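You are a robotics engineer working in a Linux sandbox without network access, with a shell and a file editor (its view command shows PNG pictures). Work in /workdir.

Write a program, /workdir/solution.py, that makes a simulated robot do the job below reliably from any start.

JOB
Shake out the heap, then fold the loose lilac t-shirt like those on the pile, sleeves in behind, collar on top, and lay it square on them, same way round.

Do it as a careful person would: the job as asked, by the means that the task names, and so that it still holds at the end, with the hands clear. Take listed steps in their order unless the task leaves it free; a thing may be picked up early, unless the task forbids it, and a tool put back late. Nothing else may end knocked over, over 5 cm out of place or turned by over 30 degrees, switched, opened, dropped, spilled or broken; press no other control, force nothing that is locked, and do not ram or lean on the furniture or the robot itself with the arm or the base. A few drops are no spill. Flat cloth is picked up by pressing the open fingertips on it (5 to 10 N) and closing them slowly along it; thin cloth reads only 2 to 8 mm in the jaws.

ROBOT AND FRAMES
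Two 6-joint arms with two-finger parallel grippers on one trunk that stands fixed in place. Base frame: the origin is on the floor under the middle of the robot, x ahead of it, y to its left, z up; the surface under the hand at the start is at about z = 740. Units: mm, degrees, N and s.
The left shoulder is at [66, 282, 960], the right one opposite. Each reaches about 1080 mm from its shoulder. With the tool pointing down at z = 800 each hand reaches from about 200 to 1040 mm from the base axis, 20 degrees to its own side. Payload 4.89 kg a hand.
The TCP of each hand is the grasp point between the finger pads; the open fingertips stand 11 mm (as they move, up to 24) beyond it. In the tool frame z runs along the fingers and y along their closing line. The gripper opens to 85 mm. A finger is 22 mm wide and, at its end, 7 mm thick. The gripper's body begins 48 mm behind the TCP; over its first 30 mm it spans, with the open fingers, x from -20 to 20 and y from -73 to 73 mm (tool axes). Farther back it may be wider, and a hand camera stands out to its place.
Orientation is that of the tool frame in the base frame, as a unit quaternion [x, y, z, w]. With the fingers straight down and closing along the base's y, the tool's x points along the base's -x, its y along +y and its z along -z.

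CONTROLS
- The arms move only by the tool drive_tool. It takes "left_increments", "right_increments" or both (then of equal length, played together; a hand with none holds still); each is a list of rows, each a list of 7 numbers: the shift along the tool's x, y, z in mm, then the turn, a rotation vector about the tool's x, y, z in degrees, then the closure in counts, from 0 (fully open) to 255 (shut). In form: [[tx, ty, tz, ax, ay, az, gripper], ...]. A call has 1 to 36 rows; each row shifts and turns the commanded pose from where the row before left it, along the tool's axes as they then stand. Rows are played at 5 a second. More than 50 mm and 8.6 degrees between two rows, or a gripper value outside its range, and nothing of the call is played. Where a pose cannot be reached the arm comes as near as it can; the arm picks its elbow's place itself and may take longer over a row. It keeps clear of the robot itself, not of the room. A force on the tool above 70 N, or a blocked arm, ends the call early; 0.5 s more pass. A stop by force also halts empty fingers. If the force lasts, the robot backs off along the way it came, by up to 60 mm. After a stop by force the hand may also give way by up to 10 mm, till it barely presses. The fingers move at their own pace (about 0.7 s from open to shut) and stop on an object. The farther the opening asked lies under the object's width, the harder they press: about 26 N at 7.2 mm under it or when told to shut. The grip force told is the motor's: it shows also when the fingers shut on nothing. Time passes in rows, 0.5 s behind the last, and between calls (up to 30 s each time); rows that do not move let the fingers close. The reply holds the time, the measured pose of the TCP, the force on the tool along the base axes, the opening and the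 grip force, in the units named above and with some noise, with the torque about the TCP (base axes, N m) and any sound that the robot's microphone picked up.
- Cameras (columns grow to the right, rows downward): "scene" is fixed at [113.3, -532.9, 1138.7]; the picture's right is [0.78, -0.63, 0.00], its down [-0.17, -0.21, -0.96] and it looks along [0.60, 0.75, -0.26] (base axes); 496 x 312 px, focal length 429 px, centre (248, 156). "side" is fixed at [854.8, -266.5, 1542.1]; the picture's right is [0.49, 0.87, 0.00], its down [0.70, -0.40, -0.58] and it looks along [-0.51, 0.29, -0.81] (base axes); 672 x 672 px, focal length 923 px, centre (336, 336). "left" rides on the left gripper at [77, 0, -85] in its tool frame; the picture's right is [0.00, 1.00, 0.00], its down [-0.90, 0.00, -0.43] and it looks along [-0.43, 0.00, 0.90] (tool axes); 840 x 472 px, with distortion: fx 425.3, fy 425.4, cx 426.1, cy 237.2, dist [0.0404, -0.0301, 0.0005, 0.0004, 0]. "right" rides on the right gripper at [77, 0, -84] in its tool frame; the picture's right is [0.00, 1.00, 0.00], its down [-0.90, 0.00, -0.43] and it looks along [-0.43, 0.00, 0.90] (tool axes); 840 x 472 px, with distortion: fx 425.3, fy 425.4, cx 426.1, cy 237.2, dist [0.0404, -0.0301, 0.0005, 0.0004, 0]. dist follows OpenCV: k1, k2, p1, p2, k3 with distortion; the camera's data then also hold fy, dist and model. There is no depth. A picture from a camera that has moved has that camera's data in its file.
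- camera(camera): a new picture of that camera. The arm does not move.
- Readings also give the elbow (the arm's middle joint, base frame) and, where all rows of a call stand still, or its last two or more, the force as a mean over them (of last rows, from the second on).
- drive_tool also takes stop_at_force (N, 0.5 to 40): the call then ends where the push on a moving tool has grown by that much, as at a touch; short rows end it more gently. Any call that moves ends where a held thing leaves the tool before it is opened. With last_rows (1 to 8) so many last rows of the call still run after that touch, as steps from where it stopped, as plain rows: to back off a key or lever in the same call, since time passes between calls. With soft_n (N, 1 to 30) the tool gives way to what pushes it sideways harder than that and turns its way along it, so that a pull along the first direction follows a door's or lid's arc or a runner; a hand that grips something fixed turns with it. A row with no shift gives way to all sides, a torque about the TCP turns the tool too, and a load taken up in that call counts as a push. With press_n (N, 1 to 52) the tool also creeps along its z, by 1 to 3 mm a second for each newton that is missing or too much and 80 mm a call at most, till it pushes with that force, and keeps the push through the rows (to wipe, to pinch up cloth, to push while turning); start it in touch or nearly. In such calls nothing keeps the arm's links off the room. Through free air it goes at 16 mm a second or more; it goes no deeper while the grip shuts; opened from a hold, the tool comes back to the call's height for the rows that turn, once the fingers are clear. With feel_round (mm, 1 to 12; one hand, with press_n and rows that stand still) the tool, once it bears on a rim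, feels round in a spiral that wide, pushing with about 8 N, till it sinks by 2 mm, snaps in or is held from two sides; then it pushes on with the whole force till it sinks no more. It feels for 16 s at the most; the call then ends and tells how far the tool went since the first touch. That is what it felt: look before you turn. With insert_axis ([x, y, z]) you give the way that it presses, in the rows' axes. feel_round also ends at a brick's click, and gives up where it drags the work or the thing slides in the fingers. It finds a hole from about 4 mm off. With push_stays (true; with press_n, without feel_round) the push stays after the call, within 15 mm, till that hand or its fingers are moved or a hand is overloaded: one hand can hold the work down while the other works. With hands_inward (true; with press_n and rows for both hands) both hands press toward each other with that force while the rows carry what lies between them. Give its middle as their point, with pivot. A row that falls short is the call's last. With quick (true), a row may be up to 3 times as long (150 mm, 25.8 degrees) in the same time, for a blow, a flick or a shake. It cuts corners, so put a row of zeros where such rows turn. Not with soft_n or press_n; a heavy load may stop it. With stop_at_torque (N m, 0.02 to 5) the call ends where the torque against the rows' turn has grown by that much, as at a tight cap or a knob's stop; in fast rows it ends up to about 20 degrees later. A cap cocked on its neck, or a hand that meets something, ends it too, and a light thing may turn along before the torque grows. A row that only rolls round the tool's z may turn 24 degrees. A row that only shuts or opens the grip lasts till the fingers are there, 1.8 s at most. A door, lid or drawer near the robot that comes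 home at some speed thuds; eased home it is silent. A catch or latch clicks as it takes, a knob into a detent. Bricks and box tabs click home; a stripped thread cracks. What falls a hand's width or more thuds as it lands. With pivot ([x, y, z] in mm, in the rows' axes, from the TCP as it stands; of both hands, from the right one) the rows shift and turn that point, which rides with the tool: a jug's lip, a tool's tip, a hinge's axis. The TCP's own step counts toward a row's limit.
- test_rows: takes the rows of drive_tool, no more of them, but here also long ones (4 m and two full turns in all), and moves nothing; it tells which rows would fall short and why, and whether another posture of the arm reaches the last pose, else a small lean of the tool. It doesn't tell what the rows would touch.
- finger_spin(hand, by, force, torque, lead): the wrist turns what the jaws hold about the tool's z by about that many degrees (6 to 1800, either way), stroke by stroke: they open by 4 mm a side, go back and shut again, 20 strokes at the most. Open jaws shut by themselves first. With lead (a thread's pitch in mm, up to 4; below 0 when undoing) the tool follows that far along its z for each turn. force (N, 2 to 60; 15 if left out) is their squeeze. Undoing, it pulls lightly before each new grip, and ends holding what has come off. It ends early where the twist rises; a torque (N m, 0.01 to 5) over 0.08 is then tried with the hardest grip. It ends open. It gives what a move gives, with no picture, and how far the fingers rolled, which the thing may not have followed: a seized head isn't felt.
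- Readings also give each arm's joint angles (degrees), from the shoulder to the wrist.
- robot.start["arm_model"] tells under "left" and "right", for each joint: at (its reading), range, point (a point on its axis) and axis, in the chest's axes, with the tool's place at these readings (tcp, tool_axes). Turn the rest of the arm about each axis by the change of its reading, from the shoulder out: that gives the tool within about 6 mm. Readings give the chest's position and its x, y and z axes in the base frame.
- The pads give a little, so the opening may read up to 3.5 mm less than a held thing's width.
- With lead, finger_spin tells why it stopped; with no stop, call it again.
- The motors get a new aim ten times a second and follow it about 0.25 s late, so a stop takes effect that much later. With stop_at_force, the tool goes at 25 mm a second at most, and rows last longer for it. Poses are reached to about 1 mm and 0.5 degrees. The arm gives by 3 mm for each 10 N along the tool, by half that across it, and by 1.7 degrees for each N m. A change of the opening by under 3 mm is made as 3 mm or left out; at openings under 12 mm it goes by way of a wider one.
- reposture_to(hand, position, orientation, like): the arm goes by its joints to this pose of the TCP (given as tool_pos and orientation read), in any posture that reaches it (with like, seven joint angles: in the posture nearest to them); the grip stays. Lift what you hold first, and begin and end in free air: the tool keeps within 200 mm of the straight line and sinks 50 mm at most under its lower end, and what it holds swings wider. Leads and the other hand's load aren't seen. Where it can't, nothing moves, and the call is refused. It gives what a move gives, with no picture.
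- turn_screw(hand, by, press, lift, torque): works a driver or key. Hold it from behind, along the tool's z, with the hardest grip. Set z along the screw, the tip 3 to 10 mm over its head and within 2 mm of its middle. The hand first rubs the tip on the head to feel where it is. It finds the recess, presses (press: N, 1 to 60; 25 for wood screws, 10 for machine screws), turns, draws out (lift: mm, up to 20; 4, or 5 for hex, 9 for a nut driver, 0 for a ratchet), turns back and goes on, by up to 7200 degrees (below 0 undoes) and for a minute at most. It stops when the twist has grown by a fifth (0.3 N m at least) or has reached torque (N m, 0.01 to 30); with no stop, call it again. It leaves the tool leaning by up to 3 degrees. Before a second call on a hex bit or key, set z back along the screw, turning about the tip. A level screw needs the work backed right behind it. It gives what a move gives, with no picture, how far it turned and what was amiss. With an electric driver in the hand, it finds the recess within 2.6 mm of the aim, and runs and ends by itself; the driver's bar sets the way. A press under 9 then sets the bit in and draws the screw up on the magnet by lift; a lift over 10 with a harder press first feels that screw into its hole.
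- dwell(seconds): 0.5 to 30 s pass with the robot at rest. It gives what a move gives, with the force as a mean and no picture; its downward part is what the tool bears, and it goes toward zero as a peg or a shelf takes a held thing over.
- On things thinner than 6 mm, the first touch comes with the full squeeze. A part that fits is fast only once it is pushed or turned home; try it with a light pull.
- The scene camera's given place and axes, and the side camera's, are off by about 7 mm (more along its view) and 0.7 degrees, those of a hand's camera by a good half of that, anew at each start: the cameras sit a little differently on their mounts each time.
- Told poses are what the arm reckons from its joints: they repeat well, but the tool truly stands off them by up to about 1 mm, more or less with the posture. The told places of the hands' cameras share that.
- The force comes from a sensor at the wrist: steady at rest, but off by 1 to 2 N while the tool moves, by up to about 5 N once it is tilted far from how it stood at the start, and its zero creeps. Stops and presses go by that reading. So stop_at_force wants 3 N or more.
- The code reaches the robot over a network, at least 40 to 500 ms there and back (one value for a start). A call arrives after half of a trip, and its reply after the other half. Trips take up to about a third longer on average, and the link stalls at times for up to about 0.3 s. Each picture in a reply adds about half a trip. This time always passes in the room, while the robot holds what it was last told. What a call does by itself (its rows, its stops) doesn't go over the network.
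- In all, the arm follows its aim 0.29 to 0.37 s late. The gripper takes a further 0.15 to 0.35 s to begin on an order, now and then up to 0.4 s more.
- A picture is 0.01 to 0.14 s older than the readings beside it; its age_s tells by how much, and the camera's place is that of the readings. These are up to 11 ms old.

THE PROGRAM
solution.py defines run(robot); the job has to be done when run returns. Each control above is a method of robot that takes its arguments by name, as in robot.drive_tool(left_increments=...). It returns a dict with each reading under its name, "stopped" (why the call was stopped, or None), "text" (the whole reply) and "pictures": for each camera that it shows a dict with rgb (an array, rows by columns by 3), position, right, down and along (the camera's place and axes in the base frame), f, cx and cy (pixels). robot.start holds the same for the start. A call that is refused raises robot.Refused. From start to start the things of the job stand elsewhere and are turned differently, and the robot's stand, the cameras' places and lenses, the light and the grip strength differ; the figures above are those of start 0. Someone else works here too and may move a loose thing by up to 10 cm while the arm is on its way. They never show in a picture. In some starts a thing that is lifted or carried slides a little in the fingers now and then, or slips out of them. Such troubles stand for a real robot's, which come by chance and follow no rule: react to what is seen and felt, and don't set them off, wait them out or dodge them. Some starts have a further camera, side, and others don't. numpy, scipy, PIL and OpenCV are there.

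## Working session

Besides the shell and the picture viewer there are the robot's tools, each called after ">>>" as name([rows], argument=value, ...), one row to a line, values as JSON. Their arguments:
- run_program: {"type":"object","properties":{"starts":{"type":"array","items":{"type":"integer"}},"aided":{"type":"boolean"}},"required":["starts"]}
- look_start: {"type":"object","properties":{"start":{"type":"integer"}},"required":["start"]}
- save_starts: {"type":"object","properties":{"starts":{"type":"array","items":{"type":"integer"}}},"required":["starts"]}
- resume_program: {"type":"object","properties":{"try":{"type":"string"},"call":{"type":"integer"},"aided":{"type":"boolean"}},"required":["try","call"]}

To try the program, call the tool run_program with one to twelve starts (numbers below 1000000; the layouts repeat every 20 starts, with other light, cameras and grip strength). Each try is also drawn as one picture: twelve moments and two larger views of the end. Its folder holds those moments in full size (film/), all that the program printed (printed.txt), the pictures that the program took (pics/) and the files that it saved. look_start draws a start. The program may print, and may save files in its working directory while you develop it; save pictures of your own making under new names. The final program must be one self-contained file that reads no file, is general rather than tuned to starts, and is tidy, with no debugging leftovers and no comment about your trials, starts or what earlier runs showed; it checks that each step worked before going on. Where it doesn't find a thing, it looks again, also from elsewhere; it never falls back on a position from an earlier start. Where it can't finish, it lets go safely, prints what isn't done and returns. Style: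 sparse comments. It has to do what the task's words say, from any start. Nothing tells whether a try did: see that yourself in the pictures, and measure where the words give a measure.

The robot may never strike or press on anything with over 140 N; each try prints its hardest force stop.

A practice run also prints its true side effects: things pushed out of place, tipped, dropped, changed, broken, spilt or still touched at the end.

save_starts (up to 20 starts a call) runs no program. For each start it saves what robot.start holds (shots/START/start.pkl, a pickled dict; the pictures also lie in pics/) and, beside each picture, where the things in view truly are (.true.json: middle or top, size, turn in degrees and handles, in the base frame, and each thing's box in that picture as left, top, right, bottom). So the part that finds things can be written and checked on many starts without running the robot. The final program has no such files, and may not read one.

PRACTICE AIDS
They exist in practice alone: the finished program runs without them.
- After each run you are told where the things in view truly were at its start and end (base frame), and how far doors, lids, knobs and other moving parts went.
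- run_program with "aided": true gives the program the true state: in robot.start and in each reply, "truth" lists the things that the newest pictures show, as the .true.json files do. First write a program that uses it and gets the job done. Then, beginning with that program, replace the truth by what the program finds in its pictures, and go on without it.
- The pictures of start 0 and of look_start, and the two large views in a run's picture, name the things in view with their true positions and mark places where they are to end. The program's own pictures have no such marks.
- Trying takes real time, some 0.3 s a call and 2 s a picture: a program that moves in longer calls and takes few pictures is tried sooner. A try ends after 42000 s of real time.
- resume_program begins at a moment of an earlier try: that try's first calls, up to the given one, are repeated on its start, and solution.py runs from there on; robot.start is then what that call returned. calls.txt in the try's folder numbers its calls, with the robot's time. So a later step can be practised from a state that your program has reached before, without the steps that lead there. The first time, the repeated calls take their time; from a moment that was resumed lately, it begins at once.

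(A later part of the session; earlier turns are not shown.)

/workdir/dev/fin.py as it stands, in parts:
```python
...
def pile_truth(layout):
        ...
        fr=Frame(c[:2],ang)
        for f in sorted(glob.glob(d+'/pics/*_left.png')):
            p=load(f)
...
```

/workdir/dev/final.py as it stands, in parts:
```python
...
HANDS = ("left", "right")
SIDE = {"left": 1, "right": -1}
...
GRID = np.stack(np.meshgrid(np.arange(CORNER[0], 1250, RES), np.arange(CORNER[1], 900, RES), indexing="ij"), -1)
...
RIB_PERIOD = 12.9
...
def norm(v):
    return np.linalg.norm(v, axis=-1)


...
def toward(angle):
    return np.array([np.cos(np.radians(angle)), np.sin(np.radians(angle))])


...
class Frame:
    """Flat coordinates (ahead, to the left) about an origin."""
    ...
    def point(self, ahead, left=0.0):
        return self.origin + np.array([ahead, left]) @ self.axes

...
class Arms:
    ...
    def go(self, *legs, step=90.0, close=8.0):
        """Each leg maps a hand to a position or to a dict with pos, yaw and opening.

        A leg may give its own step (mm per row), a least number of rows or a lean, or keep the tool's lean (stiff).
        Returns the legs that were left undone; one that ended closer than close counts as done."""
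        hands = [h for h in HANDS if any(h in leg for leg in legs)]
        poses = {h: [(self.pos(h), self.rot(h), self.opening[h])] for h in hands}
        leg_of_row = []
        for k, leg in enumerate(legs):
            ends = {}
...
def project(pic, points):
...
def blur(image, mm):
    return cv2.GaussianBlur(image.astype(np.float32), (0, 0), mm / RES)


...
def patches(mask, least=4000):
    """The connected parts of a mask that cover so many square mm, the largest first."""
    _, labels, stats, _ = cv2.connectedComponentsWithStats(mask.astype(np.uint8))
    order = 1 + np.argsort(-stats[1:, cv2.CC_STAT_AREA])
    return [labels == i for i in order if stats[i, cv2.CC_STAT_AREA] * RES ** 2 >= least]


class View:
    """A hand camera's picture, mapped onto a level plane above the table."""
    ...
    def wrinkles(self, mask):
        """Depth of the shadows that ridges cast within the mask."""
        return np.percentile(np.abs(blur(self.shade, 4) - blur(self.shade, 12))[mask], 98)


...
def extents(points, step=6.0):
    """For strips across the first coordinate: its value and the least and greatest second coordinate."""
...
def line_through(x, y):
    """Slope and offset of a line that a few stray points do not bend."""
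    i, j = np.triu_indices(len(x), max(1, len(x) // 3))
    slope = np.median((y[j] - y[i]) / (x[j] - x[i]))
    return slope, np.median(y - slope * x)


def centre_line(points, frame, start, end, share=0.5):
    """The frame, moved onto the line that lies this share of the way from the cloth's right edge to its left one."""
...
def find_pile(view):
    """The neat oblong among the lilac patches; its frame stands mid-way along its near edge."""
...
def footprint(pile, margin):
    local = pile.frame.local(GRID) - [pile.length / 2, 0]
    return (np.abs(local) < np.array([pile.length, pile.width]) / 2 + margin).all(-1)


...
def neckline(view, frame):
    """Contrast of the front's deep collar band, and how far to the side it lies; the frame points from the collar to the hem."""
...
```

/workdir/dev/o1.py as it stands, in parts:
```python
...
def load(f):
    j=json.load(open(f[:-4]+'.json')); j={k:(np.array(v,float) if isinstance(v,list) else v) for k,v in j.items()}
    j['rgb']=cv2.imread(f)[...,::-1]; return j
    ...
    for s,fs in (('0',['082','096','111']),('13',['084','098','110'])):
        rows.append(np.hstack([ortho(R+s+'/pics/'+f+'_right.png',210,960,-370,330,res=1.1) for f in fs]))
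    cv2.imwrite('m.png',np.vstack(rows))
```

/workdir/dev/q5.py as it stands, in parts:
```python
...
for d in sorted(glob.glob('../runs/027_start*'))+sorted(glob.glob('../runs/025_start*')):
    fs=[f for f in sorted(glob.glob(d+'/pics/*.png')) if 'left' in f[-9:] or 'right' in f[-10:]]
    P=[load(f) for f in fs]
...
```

View /workdir/dev/m.png

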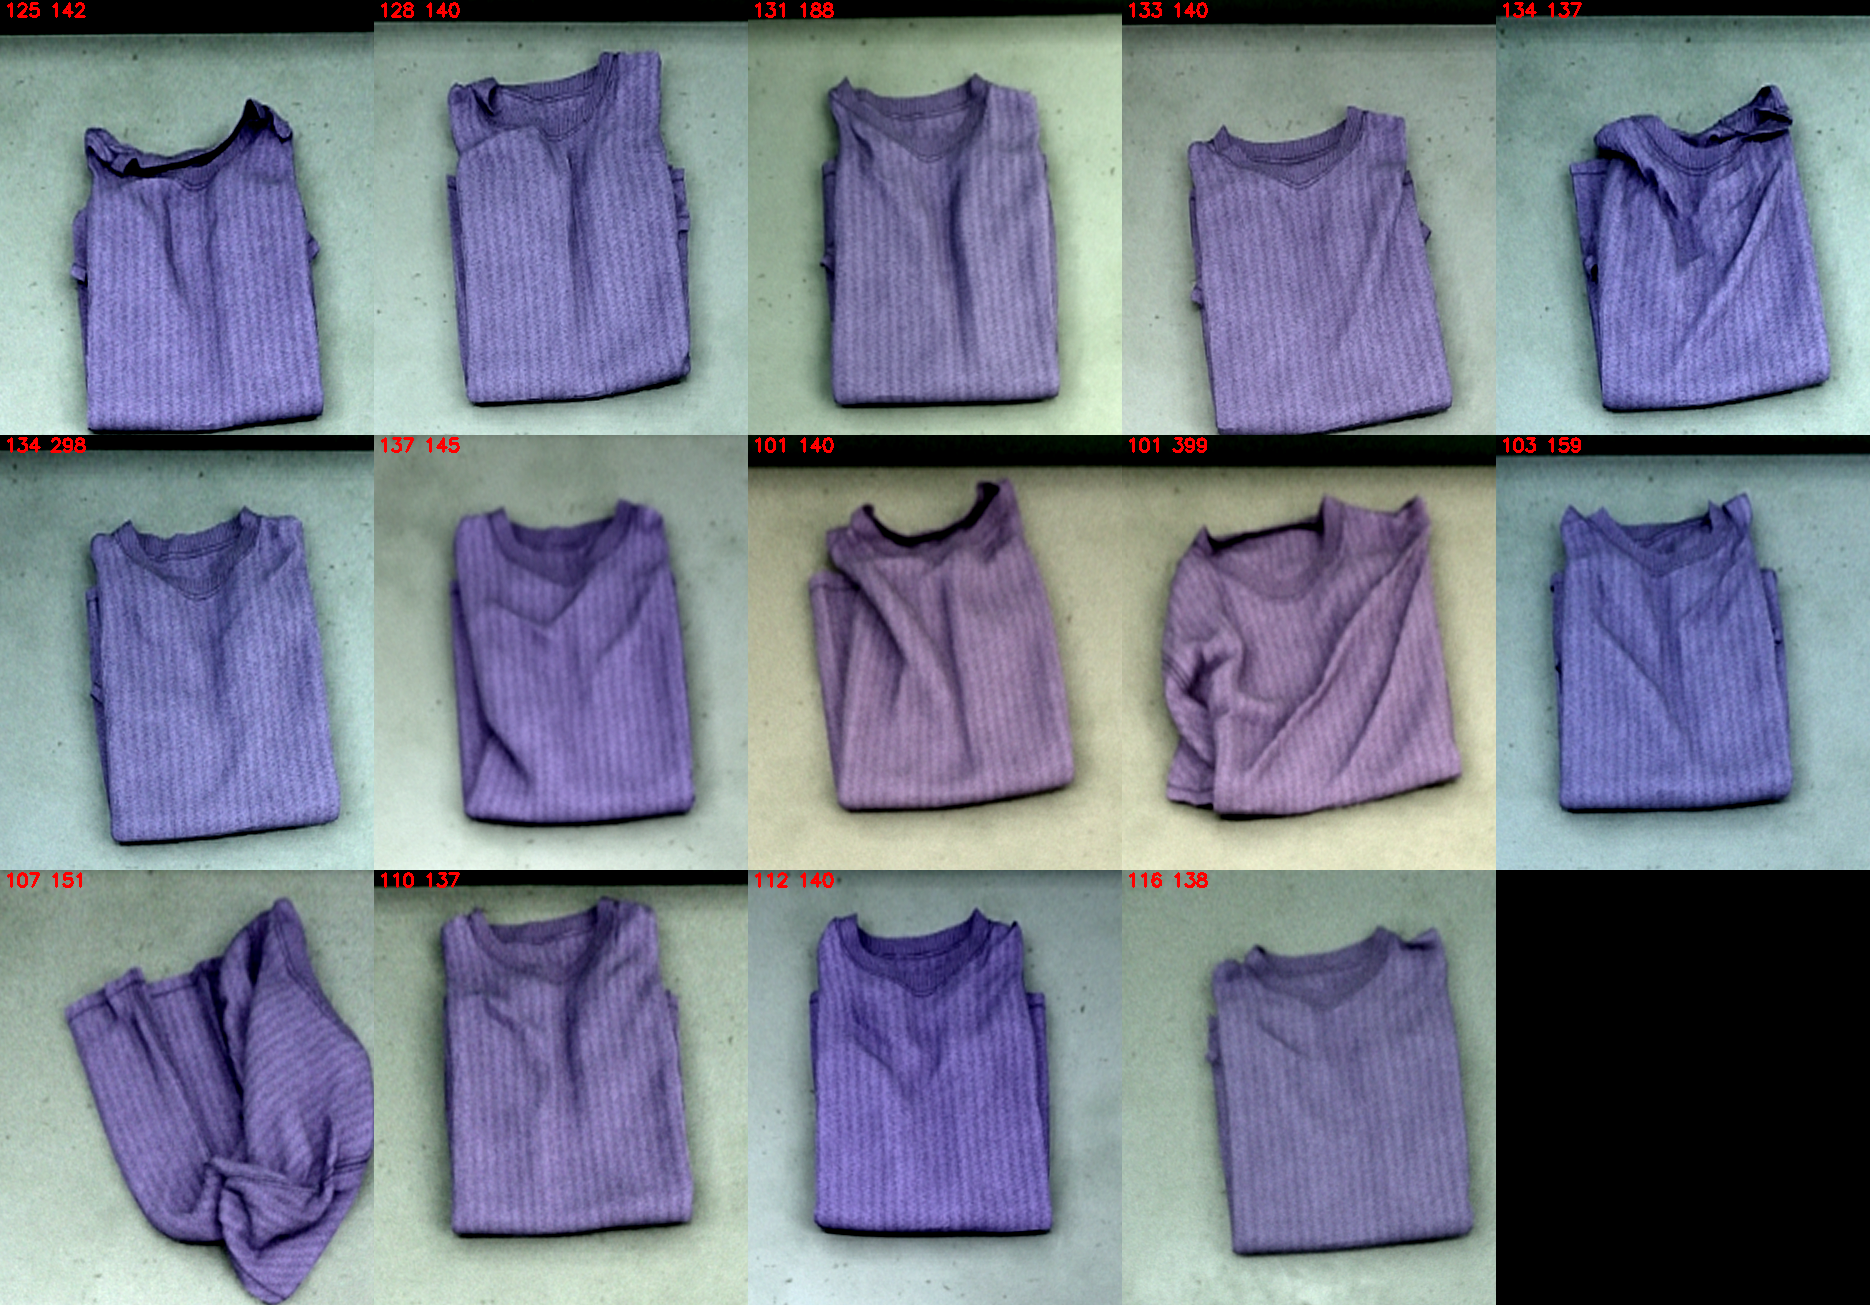

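View /workdir/dev/m1.png

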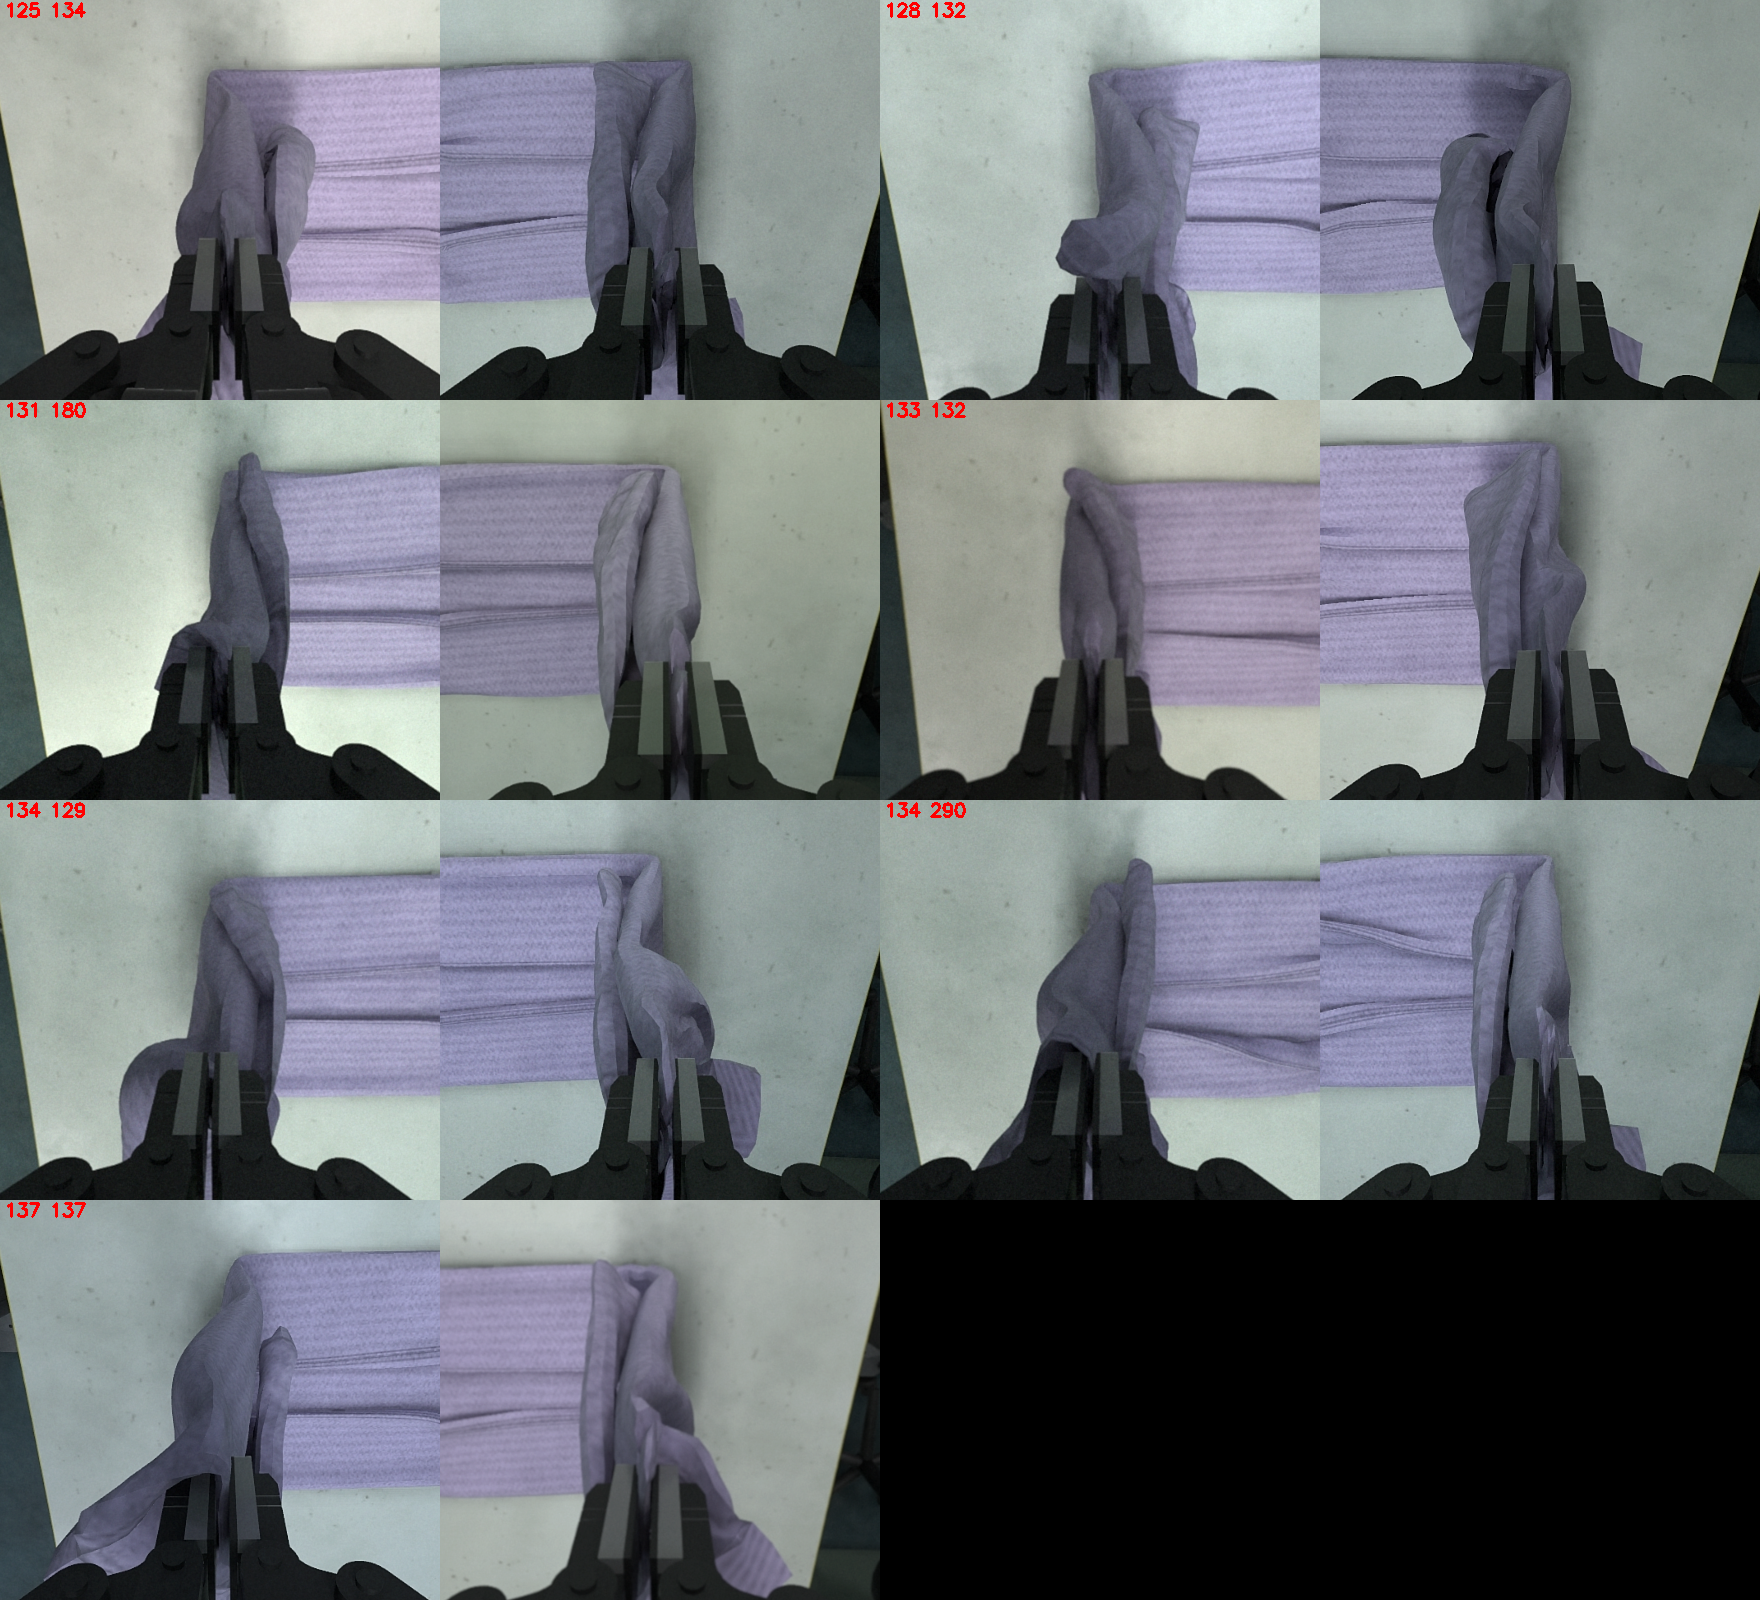

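```bash
cd /workdir/dev; grep -h " hanging " ../runs/02[0-4]*/printed.txt | sed 's/.*hanging//' | cut -c1-230; grep -n "spread" c_job_018.py c_job_020.py c_job_021.py | grep -v corners | cut -c1-150
cat > q6.py <<'EOF'
import sys, glob, numpy as np, cv2
from o1 import load
from final import *
import fin
out=[]
for d in sorted(glob.glob('../runs/02[01357]_start*')):
    s=int(d.split('start')[-1]); c,t=fin.pile_truth(s%20)
    fs=sorted(glob.glob(d+'/pics/*_left.png')); pile=None; white=None
    for f in fs:
        p=load(f)
        if pile is None and p['position'][2]>1400:
            v=View(p,30); white=v.white; pile=find_pile(v)
        if pile is not None and abs(p['position'][2]-1319)<12 and norm(p['position'][:2]-np.array(c[:2])+[212,0])<40:
            v=View(p,48,white); L=pile.frame.local(GRID)
            shirt=max(patches(v.lilac),key=lambda m:(m&footprint(pile,0)).sum())
            local=pile.frame.local(GRID[shirt])-[pile.length/2,0]
            beyond=np.abs(np.percentile(local,[0.1,99.9],axis=0))-[pile.length/2,pile.width/2]
            con,aside=neckline(v,Frame(pile.frame.point(pile.length+10),pile.frame.angle+180))
            chest=(np.abs(L-[130,0])<100).all(-1); mid=(np.abs(L-[150,0])<[85,95]).all(-1)
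            dog=lambda a,b:blur(v.shade,a)-blur(v.shade,b)
            g=np.hypot(*np.gradient(blur(v.shade,3.5)))
            m=[v.wrinkles(chest),np.percentile(-dog(3,7)[mid],99.5),np.percentile(-dog(4,8)[mid],99.3),np.percentile(g[mid],99.3)]
            print(d[-8:],f[-12:-9],beyond.round().ravel(),'con %.3f aside %d'%(con,aside),np.round(m,3))
EOF
python3 q6.py
```

```text
 {l:[ 23.7 100.1] r:[ 25.9 -99.1]} 353 120 330 [-32. 0.] | l [ 412. 501. 1153.] gap 7.3 grip 18 F [ 0.4 -1.9 0. ] r [ 457. 306. 1154.] gap 7.7 grip 18 F [-2.8 5. -2.4]
 {l:[18.8 96.7] r:[ 24.4 -98.8]} 358 64 192 [2. 8.] | l [ 535. 602. 1158.] gap 6.4 grip 31 F [ 0.2 -3.6 -0.8] r [ 549. 409. 1156.] gap 7.0 grip 28 F [-1.1 5. 0.3]
 {l:[36.1 89.6] r:[ 10.5 -87. ]} 359 104 312 [14. 0.] | l [ 469. 526. 1157.] gap 7.1 grip 26 F [-0.5 -4.2 -0.4] r [ 465. 349. 1159.] gap 6.8 grip 28 F [-1.8 7.2 0. ]
 {l:[27.3 95.9] r:[ 17.3 -93.4]} 362 0 0 [ 0. 10.] | l [ 813. 437. 1162.] gap 7.0 grip 33 F [-1.1 -1.5 -0.3] r [ 760. 255. 1161.] gap 6.7 grip 14 F [ 0.5 -0.1 0.5]
 {l:[18.8 90.8] r:[ 22.2 -90.5]} 366 136 330 [0. 4.] | l [ 360. 612. 1163.] gap 7.8 grip 13 F [-1.2 -5.4 -0.4] r [ 369. 435. 1166.] gap 7.8 grip 16 F [-1.6 1.1 0.2]
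 {l:[35.4 91.7] r:[ 15.1 -89.9]} 363 0 0 [ 0. -6.] | l [ 793. 457. 1163.] gap 7.6 grip 18 F [-0.5 -0.8 -0.1] r [ 793. 274. 1161.] gap 7.6 grip 19 F [ 0.3 -1.7 0.2]
 {l:[24.4 91.4] r:[ 16.3 -90. ]} 368 24 0 [6. 4.] | l [ 748. 598. 1165.] gap 7.5 grip 31 F [-0.2 -3.8 -0.9] r [ 738. 418. 1169.] gap 8.1 grip 28 F [ 2.3 6.9 -1. ]
 {l:[21.4 89. ] r:[ 19. -90.8]} 369 0 0 [10. 2.] | l [ 793. 369. 1168.] gap 7.2 grip 28 F [ 0.3 -0.9 -0.6] r [ 746. 194. 1167.] gap 7.2 grip 21 F [-0.4 3. -1.8]
 {l:[30.4 87.8] r:[ 21. -88.9]} 347 0 0 [4. 4.] | l [ 763. 426. 1147.] gap 7.6 grip 27 F [-0.5 -1.1 -0.1] r [ 744. 251. 1145.] gap 7.6 grip 28 F [-0.7 -0.3 1.5]
 {l:[19.7 97.4] r:[ 24.3 -102.7]} 354 180 330 [4. 4.] | l [ 428. 537. 1154.] gap 7.7 grip 18 F [ 1. -3.1 -0.4] r [ 456. 339. 1153.] gap 6.8 grip 17 F [-1.5 5.5 -3.3]
 {l:[22.9 94.8] r:[ 18. -95.9]} 367 0 0 [8. 2.] | l [ 810. 531. 1166.] gap 6.4 grip 32 F [-1.3 -2.4 -0.1] r [ 763. 346. 1167.] gap 6.4 grip 33 F [ 4.1 0.8 -1.1]
c_job_018.py:17:    bump, spread, overshoot = False, 8, 60
c_job_018.py:354:        elif spread:
c_job_018.py:355:            self.lay_near(self.hold_up(max(self.take(spread, False) - 30, 400)))
c_job_018.py:475:        def hands(ahead, height, spread, aside=0.0):
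c_job_018.py:477:            return {h: at(frame.point(ahead + tab - a, left + aside + SIDE[h] * spread), height) for h, (a, left) in held.items()}
c_job_018.py:479:        self.move(hands(tab + 10, 70, 0), hands(tab + 40, 220, self.spread), hands(tab + 50, top + 50, self.spread), step=50)
c_job_018.py:486:        self.move(*[hands(ahead, height, self.spread, share * aside) for ahead, height, share in (
c_job_020.py:17:    spread, overshoot = 8, 60
c_job_020.py:364:        elif spread:
c_job_020.py:365:            self.lay_near(self.lift_by(spread), 35)
c_job_020.py:485:        def hands(ahead, height, spread, aside=0.0):
c_job_020.py:487:            return {h: at(frame.point(ahead + tab - a, left + aside + SIDE[h] * spread), height) for h, (a, left) in held.items()}
c_job_020.py:489:        self.move(hands(tab + 10, 70, 0), hands(tab + 40, 220, self.spread), hands(tab + 50, top + 50, self.spread), step=50)
c_job_020.py:496:        self.move(*[hands(ahead, height, self.spread, share * aside) for ahead, height, share in (
c_job_021.py:373:        elif spread:
c_job_021.py:374:            self.lay_near(self.lift_by(spread), 35)
c_job_021.py:495:        def hands(ahead, height, aside=0.0, spread=8.0):
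c_job_021.py:497:            return {h: at(frame.point(ahead + tab - a, left + aside + SIDE[h] * spread), height) for h, (a, left) in held.items()}
c_job_021.py:499:        self.lift(hands(tab + 10, 70, spread=0), hands(tab + 40, 220), hands(tab + 50, top + 50))
_start22 158 [ 3. 24. -0. 16.] con 0.106 aside 11 [0.07  0.066 0.054 0.041]
_start35 158 [ 7. 12. -6. 20.] con 0.103 aside 14 [0.038 0.03  0.027 0.023]
_start38 159 [10. 14.  1. -3.] con 0.120 aside 41 [0.042 0.031 0.027 0.025]
_start46 161 [ 7. 15.  1.  6.] con 0.110 aside 28 [0.04  0.028 0.024 0.021]
_start47 157 [ 6. 13.  8. 12.] con 0.124 aside 27 [0.032 0.026 0.022 0.02 ]
_start41 276 [ 2. 17.  8. -4.] con 0.099 aside -19 [0.049 0.043 0.035 0.029]
_start44 284 [15.  2. -1. -4.] con 0.100 aside -3 [0.066 0.087 0.067 0.05 ]
_start49 158 [16. -4.  1.  5.] con 0.106 aside 0 [0.04  0.037 0.03  0.025]
_start50 198 [ 3. -5.  4.  9.] con 0.115 aside -32 [0.064 0.04  0.033 0.03 ]
_start76 166 [ 2. 19. 16. 16.] con 0.097 aside 24 [0.075 0.093 0.073 0.057]
start101 158 [ 2. 18. 11.  4.] con 0.096 aside 31 [0.064 0.057 0.05  0.035]
start101 416 [ 0. 41. 53.  5.] con 0.072 aside -28 [0.25  0.331 0.251 0.172]
start103 178 [-0.  3. 12.  2.] con 0.111 aside 16 [0.041 0.031 0.027 0.022]
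start107 171 [27. -5. 79. 27.] con 0.020 aside 39 [0.181 0.191 0.15  0.1  ]
start110 155 [11.  4.  8. 19.] con 0.100 aside 3 [0.04  0.031 0.027 0.023]
start112 158 [ 1. -2. 11. 20.] con 0.107 aside -15 [0.036 0.029 0.024 0.019]
start116 156 [ 1. 10.  6.  9.] con 0.110 aside 8 [0.031 0.025 0.021 0.018]
start125 160 [ 9.  1.  3. 11.] con 0.090 aside 4 [0.032 0.032 0.026 0.021]
start128 158 [ 4. -3. 11. 17.] con 0.103 aside -32 [0.052 0.071 0.056 0.043]
start131 205 [ 4.  8.  7. 10.] con 0.093 aside -17 [0.046 0.035 0.03  0.026]
start133 158 [-1.  2.  4. 19.] con 0.090 aside 10 [0.048 0.038 0.033 0.025]
start134 155 [-1. 19. 13.  4.] con 0.098 aside 43 [0.053 0.033 0.029 0.023]
start134 315 [ 3. 11.  7.  1.] con 0.107 aside 9 [0.031 0.028 0.021 0.019]
start137 163 [ 2. 20.  5. 14.] con 0.102 aside 42 [0.077 0.067 0.057 0.044]
```

```bash
cd /workdir/dev; cat > q7.py <<'EOF'
import sys, glob, numpy as np, cv2
from o1 import load
from final import *
ASIDE={('101',131):31,('103',151):16,('110',129):3,('112',132):-15,('116',130):8,('125',134):4,('128',132):-32,('131',180):-17,('133',132):10,('134',129):43,('134',290):9,('137',137):42}
tiles=[]; rows=[]
def tip(q): return q['position']+np.column_stack([-0.9*q['down']-0.43*q['along'],q['right'],-0.43*q['down']+0.9*q['along']])@[-77,0,109]
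for d in sorted(glob.glob('../runs/02[57]_start*')):
    fs=[f for f in sorted(glob.glob(d+'/pics/*.png')) if 'left' in f[-9:] or 'right' in f[-10:]]
    num=[int(f.split('/')[-1][:3]) for f in fs]
    white={}
    for (s,n),aside in ASIDE.items():
        if s!=d[-3:]: continue
        if not white:
            white={h:View(load(next(f for f,m in zip(fs,num) if m>0 and f.endswith(h+'.png'))),30*(h=='left')).white for h in HANDS}
        i=num.index(n); P={j:load(fs[j]) for j in range(i-8,min(i+6,len(fs)))}
        k0=max(j for j in range(i-8,i) if fs[j].endswith('right.png') and P[j]['position'][2]>1400)
        k1=min(j for j in range(i+2,i+6) if fs[j].endswith('right.png') and P[j]['position'][2]>1400)
        def cloth(p,hh,h):
            v=View(p,hh,white[h]); return v,max(patches(v.lilac&(GRID[...,1]<215)),key=lambda m:m.sum())
        v,m=cloth(P[k0],8,'right'); pts=GRID[m]
        fr=centre_line(pts,Frame(pts.mean(0),0),-270,270); lo=fr.local(pts); fr=Frame(fr.point(np.percentile(lo[np.abs(lo[:,1])<110,0],0.1)),fr.angle)
        lo=fr.local(pts); hem0={h:np.percentile(lo[(SIDE[h]*lo[:,1]>70)&(SIDE[h]*lo[:,1]<115),0],99) for h in HANDS}
        R={}; ims=[]
        for h,j in zip(HANDS,(i,i+1)):
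            v,m=cloth(P[j],6,h); lo=fr.local(GRID[m])
            drawn=np.median(extents(lo[np.abs(lo[:,1])<100][:,::-1])[2]); e=extents(lo)
            part=(e[0]>drawn-230)&(e[0]<drawn-30); o=(e[2] if h=='left' else -e[1])
            line=line_through(e[0][part],o[part]); rel=SIDE[h]*lo[:,1]-np.polyval(line,lo[:,0])
            band=lo[(rel>-22)&(rel<-6)]
            bend=np.percentile(band[:,0],0.5); hemc=np.percentile(lo[(rel>-60)&(rel<-15),0],99)
            R[h]=(bend,hemc,drawn,np.degrees(np.arctan(line[0]))*SIDE[h],fr.local(tip(P[j])),tip(P[j])[2]-740)
        # packet
        v,m=cloth(P[k1],18,'right'); pts=GRID[m]; fold=np.percentile(fr.local(pts)[:,0],0.5); pf=centre_line(pts,fr,fold+40,fold+260)
        ac,near,_=extents(pf.local(pts)[:,::-1]); pp=np.abs(ac)<105; skew=np.degrees(np.arctan(line_through(ac[pp],near[pp])[0]))
        ribs=[]
        for a in (70,150):
            c=pf.point(np.median(near[pp])+a); nearm=(np.abs(pf.local(GRID)-pf.local(c))<[45,95]).all(-1)&(v.detail!=0)
            ang=np.arange(-15,15.1,0.5)+pf.angle; ph=GRID[nearm]@toward(ang+90)*2*np.pi/RIB_PERIOD
            ribs.append(ang[np.abs(np.clip(v.detail[nearm],-.04,.04)@np.exp(1j*ph)).argmax()]-pf.angle)
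        l,r=R['left'],R['right']
        row=[aside,l[0]-r[0],(l[0]-l[2])-(r[0]-r[2]),(l[3]+r[3])/2,skew,pf.angle-fr.angle,l[5]-r[5],hem0['left']-hem0['right'],*ribs]
        rows.append(row); print(s,n,np.round(row,1), 'bend-hand',np.round([l[0]-l[4][0],r[0]-r[4][0]]))
rows=np.array(rows); print('aside, bendL-R, bendL-R vs hem, hemturn, foldskew, packetturn, dz, hem0, ribs70, ribs150'); print(np.corrcoef(rows.T)[0].round(2)); print(np.corrcoef(rows.T)[4].round(2))
EOF
python3 q7.py
```

```text
101 131 [ 31.   23.3  19.    0.4   2.3   5.6 -16.5  15.8   2.    1.5] bend-hand [13. -8.]
103 151 [16.  22.5 19.9  0.5  1.1 -1.4 21.   8.2 -5.5  2. ] bend-hand [ -8. -31.]
110 129 [  3.   37.5  29.5  -0.5  -1.   -0.8 -11.9  15.3   2.5   3.5] bend-hand [ 22. -17.]
112 132 [-15.    8.3  -3.7   1.1   1.8  -2.2 -12.1  16.9   0.    2. ] bend-hand [ -9. -17.]
116 130 [ 8.   2.8 14.8 -0.1  0.8  3.4 -4.6  9.6 -1.   0.5] bend-hand [-16. -18.]
125 134 [ 4.   4.6  5.3  1.9  0.8  2.2 -0.6  8.6 -6.  -4.5] bend-hand [-18. -21.]
128 132 [-32.    6.6  10.5  -0.5  -3.5   0.6  -1.3   7.9   6.5   3.5] bend-hand [-11. -19.]
131 180 [-17.    0.4  14.9   2.4   1.3   0.4  18.1   0.1  -3.5   0.5] bend-hand [-5. -5.]
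133 132 [ 10.  -29.2 -21.4  -0.1   0.8   2.8   0.7   8.5   4.5  -2.5] bend-hand [-37.  -9.]
134 129 [ 43.  -20.  -11.1   1.1   1.1   5.4  -5.2   4.1   0.  -13. ] bend-hand [-14.   8.]
134 290 [ 9.  -8.2  1.   1.7  0.3  5.2  3.3 22.7 -3.5 -4.5] bend-hand [-12.  -4.]
137 137 [42.  12.8 31.3  0.9  1.8  2.8 -6.8 12.3  0.5 -0.5] bend-hand [ 7. -5.]
aside, bendL-R, bendL-R vs hem, hemturn, foldskew, packetturn, dz, hem0, ribs70, ribs150
[ 1.   -0.07  0.07  0.03  0.58  0.61 -0.24  0.1  -0.14 -0.53]
[ 0.58 -0.08 -0.05  0.5   1.    0.23 -0.02  0.05 -0.48 -0.26]
```

```bash
cd /workdir/dev; python3 - <<'EOF'
s=open('q7.py').read()
s=s.replace("        R={}; ims=[]\n","""        R={}; ims=[]
        def pic(p,z,fr):
            res=1.5; A,B=np.meshgrid(np.arange(720,140,-res),np.arange(185,-185,-res),indexing='ij')
            uv=project(p,np.dstack([fr.origin+np.dstack([A,B])@fr.axes,np.full(A.shape,z)])).astype(np.float32)
            im=cv2.remap(np.ascontiguousarray(p['rgb'][...,::-1]),uv[...,0],uv[...,1],cv2.INTER_CUBIC).astype(np.float32)
            im=np.clip(im*140/np.median(im[100:250,80:160]),0,255).astype(np.uint8)
            for y in (-130,0,130): im[::4,int((185-y)/res)]=(0,0,255)
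            return im
        a,b=pic(P[i],746,fr),pic(P[i+1],746,fr); a[:,123:]=b[:,123:]
        t=np.hstack([pic(P[k0],746,fr),a,pic(P[k1],752,fr)]); cv2.putText(t,f'{s} {n} aside {aside}',(4,16),0,0.6,(0,0,255),2); tiles.append(t)
""")
s+="\ncv2.imwrite('m.png',np.vstack([np.hstack(tiles[i:i+3]) for i in range(0,12,3)]))\n"
open('q8.py','w').write(s)
EOF
python3 q8.py > /dev/null
```

```text
(no output)
```

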